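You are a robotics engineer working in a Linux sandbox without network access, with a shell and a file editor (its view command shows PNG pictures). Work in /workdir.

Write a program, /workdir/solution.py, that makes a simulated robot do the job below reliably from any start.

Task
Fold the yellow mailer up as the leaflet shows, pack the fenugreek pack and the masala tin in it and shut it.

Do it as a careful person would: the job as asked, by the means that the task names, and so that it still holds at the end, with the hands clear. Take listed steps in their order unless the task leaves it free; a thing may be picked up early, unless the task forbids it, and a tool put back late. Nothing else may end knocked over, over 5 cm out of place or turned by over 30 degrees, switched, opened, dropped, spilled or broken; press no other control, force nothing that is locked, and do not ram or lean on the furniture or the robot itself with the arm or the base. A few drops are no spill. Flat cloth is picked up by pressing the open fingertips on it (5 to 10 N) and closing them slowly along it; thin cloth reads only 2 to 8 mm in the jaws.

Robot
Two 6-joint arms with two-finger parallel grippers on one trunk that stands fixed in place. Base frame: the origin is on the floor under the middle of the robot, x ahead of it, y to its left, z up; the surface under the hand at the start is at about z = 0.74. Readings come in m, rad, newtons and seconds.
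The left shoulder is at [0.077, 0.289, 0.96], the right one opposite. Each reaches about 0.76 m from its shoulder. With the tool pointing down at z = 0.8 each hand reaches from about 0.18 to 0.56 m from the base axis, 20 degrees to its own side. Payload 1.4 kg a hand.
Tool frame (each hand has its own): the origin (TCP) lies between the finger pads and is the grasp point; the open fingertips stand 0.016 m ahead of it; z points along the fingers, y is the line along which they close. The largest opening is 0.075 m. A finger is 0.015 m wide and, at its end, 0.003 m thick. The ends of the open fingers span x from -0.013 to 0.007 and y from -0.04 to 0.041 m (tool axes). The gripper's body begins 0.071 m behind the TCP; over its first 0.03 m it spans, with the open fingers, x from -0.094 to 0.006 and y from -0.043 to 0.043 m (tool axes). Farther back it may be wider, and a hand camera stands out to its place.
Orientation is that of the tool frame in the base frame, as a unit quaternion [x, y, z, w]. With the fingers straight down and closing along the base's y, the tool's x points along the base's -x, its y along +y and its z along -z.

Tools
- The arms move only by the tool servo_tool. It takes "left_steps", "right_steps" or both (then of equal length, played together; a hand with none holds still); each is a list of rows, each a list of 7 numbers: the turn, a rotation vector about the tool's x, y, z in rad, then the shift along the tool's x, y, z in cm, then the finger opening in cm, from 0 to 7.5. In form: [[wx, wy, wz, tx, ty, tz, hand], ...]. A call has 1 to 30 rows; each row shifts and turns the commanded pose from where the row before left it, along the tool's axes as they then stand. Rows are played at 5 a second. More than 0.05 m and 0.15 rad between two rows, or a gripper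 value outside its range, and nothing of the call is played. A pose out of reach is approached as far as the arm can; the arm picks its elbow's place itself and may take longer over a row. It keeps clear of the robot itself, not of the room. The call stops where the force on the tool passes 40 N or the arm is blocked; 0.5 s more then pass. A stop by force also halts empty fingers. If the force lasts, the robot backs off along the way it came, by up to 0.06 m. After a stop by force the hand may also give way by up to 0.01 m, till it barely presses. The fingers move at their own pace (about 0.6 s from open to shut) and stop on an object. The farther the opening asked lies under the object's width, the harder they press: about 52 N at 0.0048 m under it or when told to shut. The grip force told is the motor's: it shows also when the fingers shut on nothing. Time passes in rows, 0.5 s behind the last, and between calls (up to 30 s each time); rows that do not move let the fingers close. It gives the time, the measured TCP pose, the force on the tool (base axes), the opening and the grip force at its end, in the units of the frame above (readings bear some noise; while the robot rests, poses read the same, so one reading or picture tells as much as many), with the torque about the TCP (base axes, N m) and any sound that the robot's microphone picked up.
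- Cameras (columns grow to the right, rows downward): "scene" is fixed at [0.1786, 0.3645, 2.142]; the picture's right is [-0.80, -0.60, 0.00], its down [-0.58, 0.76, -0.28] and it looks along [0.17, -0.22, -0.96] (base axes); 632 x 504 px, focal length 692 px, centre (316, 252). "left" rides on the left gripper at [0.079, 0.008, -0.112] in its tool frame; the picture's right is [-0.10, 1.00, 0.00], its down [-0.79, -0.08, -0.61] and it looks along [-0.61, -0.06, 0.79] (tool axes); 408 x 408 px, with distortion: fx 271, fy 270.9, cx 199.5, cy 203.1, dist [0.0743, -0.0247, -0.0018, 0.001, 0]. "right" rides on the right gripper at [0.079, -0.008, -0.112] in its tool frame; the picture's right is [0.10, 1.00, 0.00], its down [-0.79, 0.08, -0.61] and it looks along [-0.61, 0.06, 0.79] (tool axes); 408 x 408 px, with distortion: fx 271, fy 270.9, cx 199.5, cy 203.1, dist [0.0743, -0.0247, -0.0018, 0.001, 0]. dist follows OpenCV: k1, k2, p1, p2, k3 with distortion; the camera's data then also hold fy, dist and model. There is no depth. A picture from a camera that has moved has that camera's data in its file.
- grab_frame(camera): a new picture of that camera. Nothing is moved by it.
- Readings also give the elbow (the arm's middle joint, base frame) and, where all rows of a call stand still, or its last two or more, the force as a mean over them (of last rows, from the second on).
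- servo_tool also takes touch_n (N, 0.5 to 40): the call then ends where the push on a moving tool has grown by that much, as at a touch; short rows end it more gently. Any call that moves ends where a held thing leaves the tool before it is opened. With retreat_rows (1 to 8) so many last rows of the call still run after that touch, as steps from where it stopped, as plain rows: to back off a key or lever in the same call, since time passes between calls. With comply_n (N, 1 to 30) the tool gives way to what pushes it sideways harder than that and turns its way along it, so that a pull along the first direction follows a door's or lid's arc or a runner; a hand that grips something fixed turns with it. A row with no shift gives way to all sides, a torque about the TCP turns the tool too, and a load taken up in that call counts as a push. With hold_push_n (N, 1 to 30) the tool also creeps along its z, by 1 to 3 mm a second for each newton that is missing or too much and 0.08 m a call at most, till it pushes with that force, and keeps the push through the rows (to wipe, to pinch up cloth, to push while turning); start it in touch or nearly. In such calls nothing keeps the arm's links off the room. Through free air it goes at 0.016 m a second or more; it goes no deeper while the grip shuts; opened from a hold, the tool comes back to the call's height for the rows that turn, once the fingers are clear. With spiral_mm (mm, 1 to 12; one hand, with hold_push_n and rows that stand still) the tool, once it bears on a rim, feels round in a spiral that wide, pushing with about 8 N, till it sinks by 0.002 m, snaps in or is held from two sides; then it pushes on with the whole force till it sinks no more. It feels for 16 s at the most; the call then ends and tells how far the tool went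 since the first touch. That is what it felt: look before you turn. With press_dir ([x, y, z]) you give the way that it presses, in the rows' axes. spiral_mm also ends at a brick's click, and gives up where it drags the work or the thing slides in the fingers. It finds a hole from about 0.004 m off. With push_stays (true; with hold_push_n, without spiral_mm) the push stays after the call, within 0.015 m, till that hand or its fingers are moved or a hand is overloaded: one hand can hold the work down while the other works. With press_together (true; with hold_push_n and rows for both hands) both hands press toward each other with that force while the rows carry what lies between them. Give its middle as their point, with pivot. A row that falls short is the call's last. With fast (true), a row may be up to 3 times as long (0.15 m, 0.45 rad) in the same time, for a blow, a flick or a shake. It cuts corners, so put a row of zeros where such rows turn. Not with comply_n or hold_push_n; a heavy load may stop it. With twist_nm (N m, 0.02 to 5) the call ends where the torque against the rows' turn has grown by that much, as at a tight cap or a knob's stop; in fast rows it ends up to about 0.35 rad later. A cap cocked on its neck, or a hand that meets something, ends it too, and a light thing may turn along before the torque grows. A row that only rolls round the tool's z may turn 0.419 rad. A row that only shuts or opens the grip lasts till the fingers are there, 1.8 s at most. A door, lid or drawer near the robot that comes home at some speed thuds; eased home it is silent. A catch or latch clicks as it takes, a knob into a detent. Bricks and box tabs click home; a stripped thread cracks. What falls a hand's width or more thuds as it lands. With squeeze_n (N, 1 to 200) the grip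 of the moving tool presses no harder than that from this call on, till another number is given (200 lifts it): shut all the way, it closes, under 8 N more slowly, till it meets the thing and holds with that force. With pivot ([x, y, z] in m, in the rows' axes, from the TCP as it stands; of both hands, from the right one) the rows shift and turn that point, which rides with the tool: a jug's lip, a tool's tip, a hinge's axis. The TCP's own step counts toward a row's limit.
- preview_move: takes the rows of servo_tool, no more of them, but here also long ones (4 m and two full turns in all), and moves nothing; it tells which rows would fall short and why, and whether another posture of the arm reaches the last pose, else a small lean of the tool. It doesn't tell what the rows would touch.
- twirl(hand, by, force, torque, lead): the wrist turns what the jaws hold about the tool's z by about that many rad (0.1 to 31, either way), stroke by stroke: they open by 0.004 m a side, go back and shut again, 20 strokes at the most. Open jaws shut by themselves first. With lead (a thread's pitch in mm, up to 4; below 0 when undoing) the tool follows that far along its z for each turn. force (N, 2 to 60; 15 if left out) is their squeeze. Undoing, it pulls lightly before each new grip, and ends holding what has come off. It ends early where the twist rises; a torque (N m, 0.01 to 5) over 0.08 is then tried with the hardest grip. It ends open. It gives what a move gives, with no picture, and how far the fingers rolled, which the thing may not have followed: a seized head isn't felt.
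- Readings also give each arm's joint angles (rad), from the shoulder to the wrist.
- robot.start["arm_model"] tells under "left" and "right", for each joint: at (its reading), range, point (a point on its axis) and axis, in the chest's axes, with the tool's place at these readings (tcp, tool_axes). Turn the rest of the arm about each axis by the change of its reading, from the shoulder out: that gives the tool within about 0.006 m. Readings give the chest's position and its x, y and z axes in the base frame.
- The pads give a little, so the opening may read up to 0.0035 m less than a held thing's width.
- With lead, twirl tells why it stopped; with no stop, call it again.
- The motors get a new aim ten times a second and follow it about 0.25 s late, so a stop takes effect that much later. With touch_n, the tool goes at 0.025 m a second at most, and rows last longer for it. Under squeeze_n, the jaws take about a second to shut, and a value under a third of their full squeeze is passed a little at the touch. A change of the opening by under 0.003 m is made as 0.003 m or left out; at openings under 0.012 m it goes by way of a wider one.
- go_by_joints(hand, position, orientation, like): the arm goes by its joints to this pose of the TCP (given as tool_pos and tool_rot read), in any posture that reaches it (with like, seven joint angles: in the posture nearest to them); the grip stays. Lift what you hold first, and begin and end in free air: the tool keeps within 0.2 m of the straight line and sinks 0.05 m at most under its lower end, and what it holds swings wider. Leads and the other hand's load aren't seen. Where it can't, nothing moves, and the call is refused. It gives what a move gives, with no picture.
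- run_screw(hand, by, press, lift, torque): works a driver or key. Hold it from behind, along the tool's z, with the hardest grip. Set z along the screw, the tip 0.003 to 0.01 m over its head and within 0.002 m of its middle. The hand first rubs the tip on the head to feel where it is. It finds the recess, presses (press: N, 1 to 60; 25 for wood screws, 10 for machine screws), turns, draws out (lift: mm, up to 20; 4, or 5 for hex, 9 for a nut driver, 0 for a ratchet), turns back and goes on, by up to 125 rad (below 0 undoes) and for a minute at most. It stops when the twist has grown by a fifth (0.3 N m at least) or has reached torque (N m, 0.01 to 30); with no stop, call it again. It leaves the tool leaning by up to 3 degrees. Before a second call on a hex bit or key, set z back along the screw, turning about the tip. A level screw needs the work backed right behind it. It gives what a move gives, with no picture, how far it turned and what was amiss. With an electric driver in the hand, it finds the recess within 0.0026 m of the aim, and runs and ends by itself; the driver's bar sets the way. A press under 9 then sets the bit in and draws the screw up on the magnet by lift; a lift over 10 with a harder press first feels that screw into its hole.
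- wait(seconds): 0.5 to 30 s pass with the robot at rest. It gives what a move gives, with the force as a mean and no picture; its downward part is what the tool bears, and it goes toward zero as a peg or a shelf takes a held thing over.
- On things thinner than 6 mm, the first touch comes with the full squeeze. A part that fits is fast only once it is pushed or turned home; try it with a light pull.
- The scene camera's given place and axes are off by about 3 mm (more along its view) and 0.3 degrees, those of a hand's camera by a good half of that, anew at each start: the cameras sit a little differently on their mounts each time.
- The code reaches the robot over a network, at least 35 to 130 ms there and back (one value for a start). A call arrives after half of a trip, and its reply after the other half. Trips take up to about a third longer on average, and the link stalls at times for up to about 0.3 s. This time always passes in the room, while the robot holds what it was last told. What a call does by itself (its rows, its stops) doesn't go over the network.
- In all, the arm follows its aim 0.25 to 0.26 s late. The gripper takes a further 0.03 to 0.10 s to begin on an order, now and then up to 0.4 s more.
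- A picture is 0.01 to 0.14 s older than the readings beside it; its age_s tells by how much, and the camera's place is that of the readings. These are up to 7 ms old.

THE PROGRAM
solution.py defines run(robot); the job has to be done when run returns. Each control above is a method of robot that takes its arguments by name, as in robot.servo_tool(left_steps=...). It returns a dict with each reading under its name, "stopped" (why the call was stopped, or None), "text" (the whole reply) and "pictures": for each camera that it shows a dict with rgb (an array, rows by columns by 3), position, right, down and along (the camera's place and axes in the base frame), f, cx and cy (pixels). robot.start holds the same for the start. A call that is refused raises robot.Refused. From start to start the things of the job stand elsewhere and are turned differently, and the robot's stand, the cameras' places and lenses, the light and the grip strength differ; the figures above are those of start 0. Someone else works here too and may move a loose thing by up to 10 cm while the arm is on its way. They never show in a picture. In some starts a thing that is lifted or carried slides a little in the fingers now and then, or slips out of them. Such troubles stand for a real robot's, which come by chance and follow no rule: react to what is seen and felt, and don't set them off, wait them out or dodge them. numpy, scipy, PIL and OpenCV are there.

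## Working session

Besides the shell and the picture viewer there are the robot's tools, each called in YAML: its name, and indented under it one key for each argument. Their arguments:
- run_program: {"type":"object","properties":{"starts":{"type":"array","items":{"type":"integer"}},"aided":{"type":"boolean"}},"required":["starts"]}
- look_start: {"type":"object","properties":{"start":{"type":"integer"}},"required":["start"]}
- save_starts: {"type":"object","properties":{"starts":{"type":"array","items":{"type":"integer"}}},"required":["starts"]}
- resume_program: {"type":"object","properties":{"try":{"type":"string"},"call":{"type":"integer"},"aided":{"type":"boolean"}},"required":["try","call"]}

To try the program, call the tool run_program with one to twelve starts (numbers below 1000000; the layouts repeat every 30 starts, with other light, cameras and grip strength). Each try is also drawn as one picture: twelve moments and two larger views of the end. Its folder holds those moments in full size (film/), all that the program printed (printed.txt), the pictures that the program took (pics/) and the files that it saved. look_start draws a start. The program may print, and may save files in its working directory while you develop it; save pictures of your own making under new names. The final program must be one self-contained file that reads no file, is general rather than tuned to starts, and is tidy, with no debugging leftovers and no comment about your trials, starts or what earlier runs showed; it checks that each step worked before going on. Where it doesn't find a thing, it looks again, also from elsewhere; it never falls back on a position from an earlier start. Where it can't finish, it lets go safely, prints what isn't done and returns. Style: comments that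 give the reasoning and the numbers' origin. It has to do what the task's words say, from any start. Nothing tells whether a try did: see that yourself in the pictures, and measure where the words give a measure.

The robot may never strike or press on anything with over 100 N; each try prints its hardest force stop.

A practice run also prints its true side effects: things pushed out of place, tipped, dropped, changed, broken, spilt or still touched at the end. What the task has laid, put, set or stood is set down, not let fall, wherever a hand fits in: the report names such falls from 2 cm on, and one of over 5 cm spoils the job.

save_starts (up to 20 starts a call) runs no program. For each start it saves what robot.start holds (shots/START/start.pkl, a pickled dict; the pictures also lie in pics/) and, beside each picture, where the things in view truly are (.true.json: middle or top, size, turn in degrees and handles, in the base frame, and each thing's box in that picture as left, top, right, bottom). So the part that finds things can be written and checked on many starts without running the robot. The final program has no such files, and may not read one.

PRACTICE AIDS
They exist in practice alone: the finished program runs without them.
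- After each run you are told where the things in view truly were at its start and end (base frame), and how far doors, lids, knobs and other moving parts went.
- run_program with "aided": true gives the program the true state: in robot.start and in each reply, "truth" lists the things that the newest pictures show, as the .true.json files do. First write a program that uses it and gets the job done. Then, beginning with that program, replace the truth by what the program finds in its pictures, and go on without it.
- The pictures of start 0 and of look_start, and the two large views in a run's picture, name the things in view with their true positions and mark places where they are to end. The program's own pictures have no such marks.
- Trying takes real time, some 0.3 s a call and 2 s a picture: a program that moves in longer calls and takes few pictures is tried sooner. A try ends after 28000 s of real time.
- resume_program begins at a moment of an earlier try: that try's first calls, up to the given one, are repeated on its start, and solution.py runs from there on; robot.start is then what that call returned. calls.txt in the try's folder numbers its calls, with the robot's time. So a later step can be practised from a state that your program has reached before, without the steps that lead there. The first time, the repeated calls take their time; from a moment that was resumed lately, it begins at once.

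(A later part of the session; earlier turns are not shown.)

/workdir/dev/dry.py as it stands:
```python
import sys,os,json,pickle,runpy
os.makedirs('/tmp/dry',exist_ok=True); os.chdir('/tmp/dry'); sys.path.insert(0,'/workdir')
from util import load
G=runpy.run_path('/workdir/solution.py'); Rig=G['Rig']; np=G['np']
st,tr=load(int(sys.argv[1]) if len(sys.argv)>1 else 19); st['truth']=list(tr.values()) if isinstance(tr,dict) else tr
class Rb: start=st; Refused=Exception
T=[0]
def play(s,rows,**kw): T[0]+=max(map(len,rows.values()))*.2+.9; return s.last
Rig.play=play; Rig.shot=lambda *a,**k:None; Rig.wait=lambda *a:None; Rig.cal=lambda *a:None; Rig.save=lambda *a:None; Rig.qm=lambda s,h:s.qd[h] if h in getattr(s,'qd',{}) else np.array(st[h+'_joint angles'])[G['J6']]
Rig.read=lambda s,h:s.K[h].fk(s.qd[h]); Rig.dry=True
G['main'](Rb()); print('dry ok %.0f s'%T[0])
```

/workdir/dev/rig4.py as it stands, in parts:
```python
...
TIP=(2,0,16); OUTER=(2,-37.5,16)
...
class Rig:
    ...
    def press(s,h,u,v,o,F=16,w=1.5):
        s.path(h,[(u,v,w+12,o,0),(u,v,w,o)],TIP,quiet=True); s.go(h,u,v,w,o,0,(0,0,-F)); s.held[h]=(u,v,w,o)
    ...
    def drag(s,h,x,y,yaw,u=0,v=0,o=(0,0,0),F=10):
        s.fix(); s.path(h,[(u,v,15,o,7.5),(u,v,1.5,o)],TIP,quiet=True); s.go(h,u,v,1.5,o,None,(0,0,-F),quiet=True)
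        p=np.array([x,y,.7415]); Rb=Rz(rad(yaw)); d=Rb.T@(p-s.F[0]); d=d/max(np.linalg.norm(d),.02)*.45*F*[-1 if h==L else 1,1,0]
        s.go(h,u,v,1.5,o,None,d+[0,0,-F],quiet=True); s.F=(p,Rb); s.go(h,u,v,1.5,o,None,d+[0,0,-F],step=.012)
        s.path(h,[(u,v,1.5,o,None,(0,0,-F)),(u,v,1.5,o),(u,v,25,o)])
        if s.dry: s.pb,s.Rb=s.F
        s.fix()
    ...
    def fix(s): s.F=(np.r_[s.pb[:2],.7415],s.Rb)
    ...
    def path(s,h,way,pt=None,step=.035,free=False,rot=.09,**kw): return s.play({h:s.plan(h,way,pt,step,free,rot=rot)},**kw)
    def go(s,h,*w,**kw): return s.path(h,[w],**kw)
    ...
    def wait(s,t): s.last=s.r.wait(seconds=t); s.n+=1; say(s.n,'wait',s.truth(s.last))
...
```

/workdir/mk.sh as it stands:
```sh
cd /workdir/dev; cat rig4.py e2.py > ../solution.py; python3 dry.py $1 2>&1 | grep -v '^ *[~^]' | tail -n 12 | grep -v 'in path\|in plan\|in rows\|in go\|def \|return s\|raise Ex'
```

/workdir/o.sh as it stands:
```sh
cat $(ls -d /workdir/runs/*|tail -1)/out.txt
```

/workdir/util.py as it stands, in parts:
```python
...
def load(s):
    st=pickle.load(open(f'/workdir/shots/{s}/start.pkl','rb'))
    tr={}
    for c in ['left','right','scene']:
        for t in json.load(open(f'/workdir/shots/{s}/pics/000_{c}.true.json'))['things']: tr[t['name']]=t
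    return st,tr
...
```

resume_program:
  try: "038_start19"
  call: 12
  aided: true

```text
start 19: the program crashed; ended at 123 s after 38 calls; force stops 0; side effects: spice mailer is still touched; picture: runs/044_start19/film.png
truly, at the start (base frame, m): yellow mailer middle [0.354, 0.083, 0.741], turned -92.0 degrees; fenugreek pack middle [0.507, -0.314, 0.758], turned -88.0 degrees; yellow mailer inside top [0.358, 0.083, 0.743], turned -92.0 degrees; masala tin middle [0.413, -0.318, 0.758], turned -88.0 degrees; yellow mailer front wall middle [0.261, 0.086, 0.741], turned to 0.0 degrees (shut 90.0, open 0.0); yellow mailer right front ear middle [0.258, -0.042, 0.741], turned to -0.0 degrees (shut 90.0, open 0.0); yellow mailer right outer wall middle [0.35, -0.052, 0.741], turned to 0.0 degrees (shut 90.0, open 0.0); yellow mailer left front ear middle [0.266, 0.213, 0.741], turned to -0.0 degrees (shut 90.0, open 0.0); yellow mailer right inner wall middle [0.348, -0.121, 0.741], turned to 0.0 degrees (shut 90.0, open 0.0); yellow mailer right wall top middle [0.349, -0.087, 0.741], turned to 0.0 degrees (shut 90.0, open 0.0); yellow mailer left outer wall middle [0.358, 0.218, 0.741], turned to 0.0 degrees (shut 90.0, open 0.0); yellow mailer back wall middle [0.447, 0.08, 0.741], turned to -0.0 degrees (shut 90.0, open 0.0); bamboo board middle [0.46, -0.316, 0.744], turned -88.0 degrees; yellow mailer right back ear middle [0.442, -0.047, 0.741], turned to 0.0 degrees (shut 90.0, open 0.0); yellow mailer left wall top middle [0.359, 0.253, 0.741], turned to 0.0 degrees (shut 90.0, open 0.0); yellow mailer left back ear middle [0.45, 0.208, 0.741], turned to 0.0 degrees (shut 90.0, open 0.0)
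truly, at the end (base frame, m): yellow mailer middle [0.357, 0.082, 0.742], turned -92.0 degrees; fenugreek pack middle [0.507, -0.314, 0.758], turned -88.0 degrees; yellow mailer inside top [0.361, 0.082, 0.743], turned -92.0 degrees; masala tin middle [0.413, -0.318, 0.758], turned -88.0 degrees; yellow mailer front wall middle [0.267, 0.084, 0.755], turned to 24.9 degrees (shut 90.0, open 0.0); yellow mailer left front ear middle [0.272, 0.211, 0.754], turned to 0.0 degrees (shut 90.0, open 0.0); yellow mailer left outer wall middle [0.361, 0.217, 0.742], turned to 0.0 degrees (shut 90.0, open 0.0); yellow mailer right inner wall middle [0.352, -0.122, 0.742], turned to 0.0 degrees (shut 90.0, open 0.0); yellow mailer left wall top middle [0.362, 0.252, 0.742], turned to -0.0 degrees (shut 90.0, open 0.0); yellow mailer right wall top middle [0.353, -0.088, 0.742], turned to 0.0 degrees (shut 90.0, open 0.0); yellow mailer right front ear middle [0.265, -0.043, 0.754], turned to 0.0 degrees (shut 90.0, open 0.0); yellow mailer back wall middle [0.45, 0.079, 0.742], turned to -0.0 degrees (shut 90.0, open 0.0); yellow mailer left inner wall middle [0.362, 0.286, 0.742], turned to -0.0 degrees (shut 90.0, open 0.0); yellow mailer right outer wall middle [0.354, -0.053, 0.742], turned to 0.1 degrees (shut 90.0, open 0.0); yellow mailer left back ear middle [0.452, 0.207, 0.742], turned to 0.0 degrees (shut 90.0, open 0.0); yellow mailer right back ear middle [0.445, -0.048, 0.742], turned to 0.0 degrees (shut 90.0, open 0.0)
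truly, parts that move: yellow mailer front wall turns from 90 (shut) to 0 (open) degrees: 0 at the start, 0 to 57.9 on the way, 24.9 at the end; yellow mailer right front ear turns from 90 (shut) to 0 (open) degrees: -0 at the start, -0 to -0 on the way, 0 at the end; yellow mailer right outer wall turns from 90 (shut) to 0 (open) degrees: 0 at the start, 0 to 0.1 on the way, 0.1 at the end; yellow mailer left front ear turns from 90 (shut) to 0 (open) degrees: -0 at the start, -0 to -0 on the way, 0 at the end; yellow mailer right inner wall turns from 90 (shut) to 0 (open) degrees: 0 at the start, 0 to 0 on the way, 0 at the end; yellow mailer right wall top turns from 90 (shut) to 0 (open) degrees: 0 at the start, 0 to 0 on the way, 0 at the end; yellow mailer left outer wall turns from 90 (shut) to 0 (open) degrees: 0 at the start, 0 to 0 on the way, 0 at the end; yellow mailer back wall turns from 90 (shut) to 0 (open) degrees: -0 at the start, -0.1 to -0 on the way, -0 at the end
Traceback (most recent call last):
  File "solution.py", line 157, in run
    try: main(robot)
         ~~~~^^^^^^^
  File "solution.py", line 173, in main
    h=L; u=45; bite(g,h,u,[(13,8)],wc=5.8,dwell=30); bite(g,h,u,[(10,9),(20,13),(30,13),(40,13)],-20,5.4); bite(g,h,u,[(10,9),(25,12),(42,12)],-25,5.)
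                                                                                                           ~~~~^^^^^^^^^^^^^^^^^^^^^^^^^^^^^^^^^^^^^^^
  File "solution.py", line 170, in bite
    g.path(h,[(u,v,4,o),(u,v+6,25,o),(u,v,60,(90,16,0))]); g.fix()
    ~~~~~~^^^^^^^^^^^^^^^^^^^^^^^^^^^^^^^^^^^^^^^^^^^^^^^
  File "solution.py", line 143, in path
    def path(s,h,way,pt=None,step=.035,free=False,rot=.09,**kw): return s.play({h:s.plan(h,way,pt,step,free,rot=rot)},**kw)
                                                                                  ~~~~~~^^^^^^^^^^^^^^^^^^^^^^^^^^^^
  File "solution.py", line 125, in plan
    return s.rows(h,W,step,free,**kw)
           ~~~~~~^^^^^^^^^^^^^^^^^^^^
  File "solution.py", line 88, in rows
    if e>1e-3 or (c<K.rng[:,0]).any() or (c>K.rng[:,1]).any(): raise Exception(f'reach {h} {p0} {q} {e}')
                                                               ^^^^^^^^^^^^^^^^^^^^^^^^^^^^^^^^^^^^^^^^^^
Exception: reach left [0.3   0.126 0.771] [ 0.462  1.024  1.33   1.556  1.016 -1.269] 5.8479882860118515e-06
```

```bash
sh /workdir/o.sh
```

```text
look: moved [ 7.502 -3.081  3.697] rot [0.369 0.137 0.199] res 0.30 n 121
19 settle [2.3, 1.7, 1.5, 1.7, 0.7] [ 45.654 -81.584   7.474]
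21 l 49 -86 2.5 r -1 1 -0 F -2 -3 25 M 84 2 -3 w61 |  
22 l 49 -63 4.3 r 1 2 -1 F -0 -3 19 M 88 7 -5 w61 |  FW=14
   grip 5.1
23 wait 
25 l 46 -65 60.5 r 0 0 0 F 1 2 1 M -2 -0 -5 w75 |  
look: moved [-0.916  0.279  0.37 ] rot [-0.387 -0.003 -0.028] res 0.26 n 119
32 settle [4.0, 2.2, 2.4, 1.5, 1.3] [ 43.874 -72.283   6.525]
34 l 48 -77 3.0 r -1 1 -0 F -0 -2 24 M 80 -1 -1 w62 |  
35 l 48 -63 4.3 r 1 1 -0 F -1 -3 19 M 88 9 1 w61 |  FW=12
   grip 5.7
36 l 47 -63 5.3 r 1 1 -1 F -2 -3 21 M 85 4 -9 w61 |  FW=22
   grip 8.9
37 l 47 -63 5.7 r 1 1 -1 F -1 -3 21 M 74 2 -7 w59 |  FW=31
   grip 9.0
38 l 47 -62 6.2 r 1 0 -1 F -1 -2 19 M 57 -0 -11 w59 |  FW=42
   grip 11.2
40 l 45 -66 60.0 r -0 0 0 F 2 2 -1 M -3 -2 -7 w75 |  FW=14
look: moved [-0.616 -0.509 -5.943] rot [ 7.489 -0.483  0.091] res 0.43 n 106
44 settle [1.8, 1.0] [ 44.884 -66.891   6.149]
46 l 48 -68 -1.4 r 0 1 0 F 0 -1 20 M 64 6 -5 w60 | B 1 3 1 0 FW=14
47 l 48 -62 1.0 r 0 1 -1 F -1 -3 17 M 65 -1 7 w53 | B 1 3 1 0 FW=27
   grip 17.6
48 l 47 -60 1.7 r 1 0 -1 F -1 -3 18 M 61 -9 -5 w53 | B 1 3 1 0 FW=42
   grip 11.7
49 l 46 -57 1.6 r 1 -1 -2 F -2 -4 18 M 44 -5 -13 w53 | B 1 3 1 0 FW=58
   grip 11.4
```

```bash
cd /workdir; cat > dev/e2.py <<'E'
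def main(robot):
    g=Rig(robot,(44,50)); PT=32; h=L; u=45
    g.off[L]=pickle.load(open('/workdir/runs/044_start19/st/40.pkl','rb'))['off'][L]; g.fix()
    g.path(h,[(u,-55,8,(90,16,38)),(u,-52,30,(90,18,30)),(u,-60,60,(90,PT,0))],free=True)
    def P(a,r=35): return (u,-61.5-r*np.cos(rad(a)),r*np.sin(rad(a)))
    a=25; t=-26
    g.path(h,[(u,-110,60,(90,PT,t),6.),(*P(a+8,38),(90,PT,t))],TIP)
    g.go(h,*P(90+t),(90,PT,t),0,(0,0,-3),squeeze_n=40,hold=5,step=.004)
    for a in(100,120,140): g.path(h,[(*P(b),(90,PT,b-90),0,(0,0,-4)) for b in(a-20,a-10,a)])
    g.wait(25)
    g.path(h,[(*P(b),(90,PT,b-90),0,(0,0,-2)) for b in(120,100,80)])
    g.path(h,[(*P(80),(90,PT,-10),4),(*P(80,90),(90,PT,-10))]); g.wait(10)
E
sh mk.sh
```

```text
dry ok 19 s
```

resume_program:
  try: "044_start19"
  call: 50
  aided: true

```text
start 19: the program ran to its end; ended at 129 s after 2 calls; force stops 0; side effects: none; picture: runs/045_start19/film.png
truly, at the start (base frame, m): yellow mailer middle [0.354, 0.083, 0.741], turned -92.0 degrees; fenugreek pack middle [0.507, -0.314, 0.758], turned -88.0 degrees; yellow mailer inside top [0.358, 0.083, 0.743], turned -92.0 degrees; masala tin middle [0.413, -0.318, 0.758], turned -88.0 degrees; yellow mailer front wall middle [0.261, 0.086, 0.741], turned to 0.0 degrees (shut 90.0, open 0.0); yellow mailer right front ear middle [0.258, -0.042, 0.741], turned to -0.0 degrees (shut 90.0, open 0.0); yellow mailer right outer wall middle [0.35, -0.052, 0.741], turned to 0.0 degrees (shut 90.0, open 0.0); yellow mailer left front ear middle [0.266, 0.213, 0.741], turned to -0.0 degrees (shut 90.0, open 0.0); yellow mailer right inner wall middle [0.348, -0.121, 0.741], turned to 0.0 degrees (shut 90.0, open 0.0);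 yellow mailer right wall top middle [0.349, -0.087, 0.741], turned to 0.0 degrees (shut 90.0, open 0.0); yellow mailer left outer wall middle [0.358, 0.218, 0.741], turned to 0.0 degrees (shut 90.0, open 0.0); yellow mailer back wall middle [0.447, 0.08, 0.741], turned to -0.0 degrees (shut 90.0, open 0.0); bamboo board middle [0.46, -0.316, 0.744], turned -88.0 degrees; yellow mailer right back ear middle [0.442, -0.047, 0.741], turned to 0.0 degrees (shut 90.0, open 0.0); yellow mailer left wall top middle [0.359, 0.253, 0.741], turned to 0.0 degrees (shut 90.0, open 0.0); yellow mailer left back ear middle [0.45, 0.208, 0.741], turned to 0.0 degrees (shut 90.0, open 0.0)
truly, at the end (base frame, m): yellow mailer middle [0.36, 0.081, 0.742], turned -92.0 degrees; fenugreek pack middle [0.507, -0.314, 0.758], turned -88.0 degrees; yellow mailer inside top [0.364, 0.081, 0.743], turned -92.0 degrees; masala tin middle [0.413, -0.318, 0.758], turned -88.0 degrees; yellow mailer front wall middle [0.27, 0.084, 0.755], turned to 24.9 degrees (shut 90.0, open 0.0); yellow mailer left front ear middle [0.275, 0.211, 0.754], turned to 0.0 degrees (shut 90.0, open 0.0); yellow mailer right inner wall middle [0.354, -0.123, 0.742], turned to 0.0 degrees (shut 90.0, open 0.0); yellow mailer left outer wall middle [0.364, 0.216, 0.742], turned to 0.0 degrees (shut 90.0, open 0.0); yellow mailer right wall top middle [0.355, -0.089, 0.742], turned to 0.0 degrees (shut 90.0, open 0.0); yellow mailer left wall top middle [0.365, 0.251, 0.742], turned to -0.0 degrees (shut 90.0, open 0.0); yellow mailer right front ear middle [0.268, -0.044, 0.754], turned to 0.0 degrees (shut 90.0, open 0.0); yellow mailer right outer wall middle [0.356, -0.054, 0.742], turned to 0.1 degrees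 (shut 90.0, open 0.0); yellow mailer left inner wall middle [0.366, 0.285, 0.742], turned to -0.0 degrees (shut 90.0, open 0.0); yellow mailer right back ear middle [0.448, -0.049, 0.742], turned to 0.0 degrees (shut 90.0, open 0.0); yellow mailer back wall middle [0.453, 0.078, 0.742], turned to -0.0 degrees (shut 90.0, open 0.0); yellow mailer left back ear middle [0.455, 0.206, 0.742], turned to 0.0 degrees (shut 90.0, open 0.0)
truly, parts that move: yellow mailer front wall turns from 90 (shut) to 0 (open) degrees: 0 at the start, 0 to 57.9 on the way, 24.9 at the end; yellow mailer right front ear turns from 90 (shut) to 0 (open) degrees: -0 at the start, -0 to -0 on the way, 0 at the end; yellow mailer right outer wall turns from 90 (shut) to 0 (open) degrees: 0 at the start, 0 to 0.1 on the way, 0.1 at the end; yellow mailer left front ear turns from 90 (shut) to 0 (open) degrees: -0 at the start, -0 to -0 on the way, 0 at the end; yellow mailer right inner wall turns from 90 (shut) to 0 (open) degrees: 0 at the start, 0 to 0 on the way, 0 at the end; yellow mailer right wall top turns from 90 (shut) to 0 (open) degrees: 0 at the start, 0 to 0 on the way, 0 at the end; yellow mailer left outer wall turns from 90 (shut) to 0 (open) degrees: 0 at the start, 0 to 0 on the way, 0 at the end; yellow mailer back wall turns from 90 (shut) to 0 (open) degrees: -0 at the start, -0.1 to -0 on the way, -0 at the end
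```

```bash
sh /workdir/o.sh
```

```text
51 l 37 -43 65.3 r 4 -2 0 F -0 3 -0 M -5 -4 -6 w75 | B 1 3 1 0 FW=25
!! ["left hand out of reach, approached as far as the arm can: row 7 (row 7: the arm would meet the robot's body; short by 0.009 m and 0.017 rad)"]
52 STOP B 1 3 1 0 FW=25
```

```bash
cd /workdir; cat > dev/e2.py <<'E'
def main(robot):
    g=Rig(robot,(45,51)); h=L; u=70
    g.fix(); g.go(h,u,-120,80,(90,20,-5),0,pt=TIP,free=True,quiet=True)
    g.go(R,50,12,60,(90,28,2),0,pt=TIP,quiet=True); g.press(R,50,12,(90,28,2)); g.fix()
    def P(a,r,o,N,T):
        e=np.array([0,-np.cos(rad(a)),np.sin(rad(a))]); n=np.array([0,np.sin(rad(a)),np.cos(rad(a))])
        return (*([u,-61.5,0]+e*r-n*4.5),o,0,n*T-e*N)
    o=(90,20,-5)
    g.path(h,[(u,-135,60,o),(u,-132,6,o),(u,-124,6,o)],step=.02)
    def Q(a,N,T):
        p=P(a,63,o,N,T); return (p[0],-61.5-63*np.cos(rad(a))-3,63*np.sin(rad(a))-20,*p[3:])
    g.path(h,[Q(25,3,1),Q(35,3,3),Q(45,2,3.5)],step=.008)
    g.path(h,[Q(55,1,3.5),Q(70,0,4),Q(85,0,4.5)],step=.008)
    for A in((100,110),(120,130),(140,145)): g.path(h,[P(a,44,o,0,5) for a in A],step=.008)
    def back():
        g.path(h,[P(a,44,o,0,(a-70)/15) for a in(130,110,90,70,55)],step=.012)
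    def forth(): g.path(h,[P(a,44,o,0,(a-70)/15) for a in(70,90,110,130,145)],step=.012)
    back(); forth(); g.wait(30); back(); forth()
    p=P(145,44,o,0,5); g.go(h,*p[:5],(0,3,-15)); g.go(h,*p,quiet=True); back(); g.wait(20)
E
sh mk.sh
```

```text
dry ok 32 s
```

resume_program:
  try: "045_start19"
  call: 51
  aided: true

```text
start 19: the program ran to its end; ended at 212 s after 19 calls; force stops 0; side effects: spice mailer is still touched; picture: runs/046_start19/film.png
truly, at the start (base frame, m): yellow mailer middle [0.354, 0.083, 0.741], turned -92.0 degrees; fenugreek pack middle [0.507, -0.314, 0.758], turned -88.0 degrees; yellow mailer inside top [0.358, 0.083, 0.743], turned -92.0 degrees; masala tin middle [0.413, -0.318, 0.758], turned -88.0 degrees; yellow mailer front wall middle [0.261, 0.086, 0.741], turned to 0.0 degrees (shut 90.0, open 0.0); yellow mailer right front ear middle [0.258, -0.042, 0.741], turned to -0.0 degrees (shut 90.0, open 0.0); yellow mailer right outer wall middle [0.35, -0.052, 0.741], turned to 0.0 degrees (shut 90.0, open 0.0); yellow mailer left front ear middle [0.266, 0.213, 0.741], turned to -0.0 degrees (shut 90.0, open 0.0); yellow mailer right inner wall middle [0.348, -0.121, 0.741], turned to 0.0 degrees (shut 90.0, open 0.0); yellow mailer right wall top middle [0.349, -0.087, 0.741], turned to 0.0 degrees (shut 90.0, open 0.0); yellow mailer left outer wall middle [0.358, 0.218, 0.741], turned to 0.0 degrees (shut 90.0, open 0.0); yellow mailer back wall middle [0.447, 0.08, 0.741], turned to -0.0 degrees (shut 90.0, open 0.0); bamboo board middle [0.46, -0.316, 0.744], turned -88.0 degrees; yellow mailer right back ear middle [0.442, -0.047, 0.741], turned to 0.0 degrees (shut 90.0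, open 0.0); yellow mailer left wall top middle [0.359, 0.253, 0.741], turned to 0.0 degrees (shut 90.0, open 0.0); yellow mailer left back ear middle [0.45, 0.208, 0.741], turned to 0.0 degrees (shut 90.0, open 0.0)
truly, at the end (base frame, m): yellow mailer middle [0.393, 0.075, 0.741], turned -106.0 degrees; fenugreek pack middle [0.507, -0.314, 0.758], turned -88.0 degrees; yellow mailer inside top [0.396, 0.074, 0.743], turned -106.0 degrees; masala tin middle [0.413, -0.318, 0.758], turned -88.0 degrees; yellow mailer right outer wall middle [0.356, -0.054, 0.742], turned to 0.0 degrees (shut 90.0, open 0.0); yellow mailer front wall middle [0.305, 0.1, 0.752], turned to 18.9 degrees (shut 90.0, open 0.0); yellow mailer left front ear middle [0.341, 0.223, 0.751], turned to 0.0 degrees (shut 90.0, open 0.0); yellow mailer right wall top middle [0.346, -0.088, 0.742], turned to -0.0 degrees (shut 90.0, open 0.0); yellow mailer back wall middle [0.482, 0.05, 0.741], turned to 0.0 degrees (shut 90.0, open 0.0); yellow mailer right back ear middle [0.446, -0.072, 0.742], turned to 0.0 degrees (shut 90.0, open 0.0); yellow mailer right front ear middle [0.271, -0.022, 0.751], turned to 0.0 degrees (shut 90.0, open 0.0); yellow mailer right inner wall middle [0.337, -0.121, 0.742], turned to -0.0 degrees (shut 90.0, open 0.0); yellow mailer left outer wall middle [0.43, 0.205, 0.742], turned to 0.0 degrees (shut 90.0, open 0.0); yellow mailer right lid wing middle [0.539, -0.086, 0.742], turned to 0.0 degrees (shut 90.0, open 0.0); yellow mailer lid middle [0.57, 0.025, 0.742], turned to 0.0 degrees (shut 90.0, open 0.0); yellow mailer left wall top middle [0.439, 0.239, 0.742], turned to 0.0 degrees (shut 90.0, open 0.0)
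truly, parts that move: yellow mailer front wall turns from 90 (shut) to 0 (open) degrees: 0 at the start, 0 to 51.2 on the way, 18.9 at the end; yellow mailer right front ear turns from 90 (shut) to 0 (open) degrees: -0 at the start, -0 to -0 on the way, 0 at the end; yellow mailer right outer wall turns from 90 (shut) to 0 (open) degrees: 0 at the start, 0 to 0.1 on the way, 0 at the end; yellow mailer left front ear turns from 90 (shut) to 0 (open) degrees: -0 at the start, -0 to -0 on the way, 0 at the end; yellow mailer right inner wall turns from 90 (shut) to 0 (open) degrees: 0 at the start, 0 to 0 on the way, -0 at the end; yellow mailer right wall top turns from 90 (shut) to 0 (open) degrees: 0 at the start, 0 to 0 on the way, -0 at the end; yellow mailer left outer wall turns from 90 (shut) to 0 (open) degrees: 0 at the start, 0 to 0 on the way, 0 at the end; yellow mailer back wall turns from 90 (shut) to 0 (open) degrees: -0 at the start, -0 to -0 on the way, 0 at the end
```

```bash
sh /workdir/o.sh
```

```text
55 r 53 7 -0.3 r -0 -1 1 F 0 0 18 M -3 3 4 w0 |  FW=25
56 l 72 -128 4.6 r -1 1 -0 F 0 -3 1 M -1 3 6 w1 |  FW=25
57 l 73 -108 24.6 r 0 1 0 F -2 -6 -2 M 8 -3 11 w1 | B -0 2 -0 0 FW=45
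58 l 78 -81 40.1 r -3 1 -0 F -3 -10 5 M -1 -8 -1 w0 | B 0 16 -0 -6 FW=51
59 l 81 -78 36.4 r -6 2 0 F -2 -12 5 M 0 -1 -4 w0 | B 1 22 -0 -9 FW=44
60 l 86 -76 25.5 r -8 3 0 F -3 -10 4 M -5 -7 -7 w0 | B 3 29 -0 -12 FW=31
61 l 89 -74 16.7 r -9 3 0 F -2 -11 4 M -3 -1 -5 w0 | B 5 32 -0 -14 FW=22
62 l 73 -102 29.4 r -2 0 -0 F -0 3 -1 M -1 6 -5 w1 | B 5 33 -0 -14 FW=26
63 l 70 -13 26.1 r 3 1 -0 F -1 -4 1 M -4 1 6 w1 | B 5 33 -0 -14 FW=26
64 wait FW=26
65 l 74 -101 28.3 r -2 0 -0 F -1 3 -1 M -2 5 1 w1 | B 5 33 -0 -14 FW=26
66 l 71 -12 27.1 r 3 1 -0 F -0 -3 0 M -2 -0 4 w1 | B 5 33 -0 -14 FW=26
67 l 81 -30 11.6 r -0 3 -0 F 2 2 4 M 3 -7 -3 w1 | B 5 33 -0 -14 FW=18
69 l 74 -101 28.8 r -2 0 -0 F 1 3 -1 M -0 7 -1 w1 | B 5 33 -0 -14 FW=19
70 wait FW=19
```

```bash
cd /workdir; cat > dev/e2.py <<'E'
def main(robot):
    g=Rig(robot,(45,51)); PT=32; h=L; u=45
    g.fix(); g.go(h,u,0,80,(60,10,0),7.5,pt=TIP,free=True,quiet=True); g.drag(h,.415,.085,-90,0,0,(30,0,0))
    g.go(h,u,-50,70,(90,PT,-10),quiet=True)
    def P(a,r=35): return (u,-61.5-r*np.cos(rad(a)),r*np.sin(rad(a)))
    a=25; t=-30
    g.path(h,[(u,-110,60,(90,PT,t),6.),(*P(a+8,38),(90,PT,t))],TIP)
    g.go(h,*P(90+t),(90,PT,t),0,(0,0,-3),squeeze_n=40,hold=5,step=.004)
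    def T(A,F=4): g.path(h,[(*P(b),(90,PT,b-90),0,(0,0,-F)) for b in A])
    def rest():
        T((120,100,80),2); g.path(h,[(*P(80),(90,PT,-10),5)],hold=3); g.go(h,*P(80),(90,PT,-10),0,hold=4,quiet=True)
    T((70,80,90,100)); T((110,120,130,138)); rest()
    T((90,100,110,120,130,138)); g.wait(30); rest()
    g.path(h,[(*P(80),(90,PT,-10),4),(*P(80,90),(90,PT,-10))]); g.wait(20)
E
sh mk.sh
```

```text
    G['main'](Rb()); print('dry ok %.0f s'%T[0])
  File "/workdir/solution.py", line 171, in main
    T((70,80,90,100)); T((110,120,130,138)); rest()
  File "/workdir/solution.py", line 168, in T
Exception: reach left [0.38  0.126 0.763] [ 0.267  1.296  0.854  1.654  0.868 -1.348] 1.4696549360260214e-06
```

```bash
cd /workdir; sed -i 's/PT=32/PT=36/; s/.415,.085,-90/.405,.085,-76/' dev/e2.py; sh mk.sh
```

```text
dry ok 40 s
```

resume_program:
  try: "045_start19"
  call: 51
  aided: true

```text
start 19: the program ran to its end; ended at 145 s after 8 calls; force stops 1, the hardest at 53 N; side effects: none; picture: runs/047_start19/film.png
truly, at the start (base frame, m): yellow mailer middle [0.354, 0.083, 0.741], turned -92.0 degrees; fenugreek pack middle [0.507, -0.314, 0.758], turned -88.0 degrees; yellow mailer inside top [0.358, 0.083, 0.743], turned -92.0 degrees; masala tin middle [0.413, -0.318, 0.758], turned -88.0 degrees; yellow mailer front wall middle [0.261, 0.086, 0.741], turned to 0.0 degrees (shut 90.0, open 0.0); yellow mailer right front ear middle [0.258, -0.042, 0.741], turned to -0.0 degrees (shut 90.0, open 0.0); yellow mailer right outer wall middle [0.35, -0.052, 0.741], turned to 0.0 degrees (shut 90.0, open 0.0); yellow mailer left front ear middle [0.266, 0.213, 0.741], turned to -0.0 degrees (shut 90.0, open 0.0); yellow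 mailer right inner wall middle [0.348, -0.121, 0.741], turned to 0.0 degrees (shut 90.0, open 0.0); yellow mailer right wall top middle [0.349, -0.087, 0.741], turned to 0.0 degrees (shut 90.0, open 0.0); yellow mailer left outer wall middle [0.358, 0.218, 0.741], turned to 0.0 degrees (shut 90.0, open 0.0); yellow mailer back wall middle [0.447, 0.08, 0.741], turned to -0.0 degrees (shut 90.0, open 0.0); bamboo board middle [0.46, -0.316, 0.744], turned -88.0 degrees; yellow mailer right back ear middle [0.442, -0.047, 0.741], turned to 0.0 degrees (shut 90.0, open 0.0); yellow mailer left wall top middle [0.359, 0.253, 0.741], turned to 0.0 degrees (shut 90.0, open 0.0); yellow mailer left back ear middle [0.45, 0.208, 0.741], turned to 0.0 degrees (shut 90.0, open 0.0)
truly, at the end (base frame, m): yellow mailer middle [0.392, 0.077, 0.742], turned -88.0 degrees; fenugreek pack middle [0.507, -0.314, 0.758], turned -88.0 degrees; yellow mailer inside top [0.396, 0.077, 0.743], turned -88.0 degrees; masala tin middle [0.413, -0.318, 0.758], turned -88.0 degrees; yellow mailer front wall middle [0.303, 0.073, 0.755], turned to 24.8 degrees (shut 90.0, open 0.0); yellow mailer left front ear middle [0.298, 0.2, 0.754], turned to 0.0 degrees (shut 90.0, open 0.0); yellow mailer left outer wall middle [0.387, 0.212, 0.742], turned to 0.0 degrees (shut 90.0, open 0.0); yellow mailer right inner wall middle [0.401, -0.127, 0.742], turned to 0.0 degrees (shut 90.0, open 0.0); yellow mailer left wall top middle [0.385, 0.246, 0.742], turned to -0.0 degrees (shut 90.0, open 0.0); yellow mailer right wall top middle [0.399, -0.093, 0.742], turned to 0.0 degrees (shut 90.0, open 0.0); yellow mailer right front ear middle [0.309, -0.054, 0.754], turned to 0.0 degrees (shut 90.0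, open 0.0); yellow mailer left inner wall middle [0.384, 0.281, 0.742], turned to -0.0 degrees (shut 90.0, open 0.0); yellow mailer right outer wall middle [0.398, -0.058, 0.742], turned to 0.0 degrees (shut 90.0, open 0.0); yellow mailer left back ear middle [0.479, 0.208, 0.742], turned to 0.0 degrees (shut 90.0, open 0.0); yellow mailer back wall middle [0.485, 0.081, 0.742], turned to -0.0 degrees (shut 90.0, open 0.0); bamboo board middle [0.46, -0.316, 0.744], turned -88.0 degrees
truly, parts that move: yellow mailer front wall turns from 90 (shut) to 0 (open) degrees: 0 at the start, 0 to 24.9 on the way, 24.8 at the end; yellow mailer right front ear turns from 90 (shut) to 0 (open) degrees: -0 at the start, -0 to -0 on the way, 0 at the end; yellow mailer right outer wall turns from 90 (shut) to 0 (open) degrees: 0 at the start, 0 to 0.1 on the way, 0 at the end; yellow mailer left front ear turns from 90 (shut) to 0 (open) degrees: -0 at the start, -0 to -0 on the way, 0 at the end; yellow mailer right inner wall turns from 90 (shut) to 0 (open) degrees: 0 at the start, 0 to 0 on the way, 0 at the end; yellow mailer right wall top turns from 90 (shut) to 0 (open) degrees: 0 at the start, 0 to 0 on the way, 0 at the end; yellow mailer left outer wall turns from 90 (shut) to 0 (open) degrees: 0 at the start, 0 to 0 on the way, 0 at the end; yellow mailer back wall turns from 90 (shut) to 0 (open) degrees: -0 at the start, -0 to -0 on the way, -0 at the end
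```

```bash
sh /workdir/o.sh
```

```text
56 l -5 6 4.6 r 1 -1 -1 F -4 -7 12 M -18 -20 -25 w75 | B 5 -15 -0 -12 FW=25
57 l -0 -5 21.5 r -1 1 -0 F -0 -0 -2 M 3 -4 -4 w75 | B 5 -15 1 -12 FW=25
!! ['stopped in row 8 (left hand): the force on the tool passed its limit at 53 N (the readings are from after the stop); the commanded pose is now the measured one']
59 STOP  FW=25
```

```bash
cd /workdir; python3 - <<'E'
import pickle,cv2,numpy as np
ims=[]
for r,i in((44,2),(36,0),(36,1)):
    L=pickle.load(open(f'runs/{r:03d}_start19/log.pkl','rb'))[1]; t,c,_,x=L[i]; ims.append(x['pictures'][c]['rgb'][...,::-1])
cv2.imwrite('v/a.png',np.hstack(ims))
E
```

```text
(no output)
```

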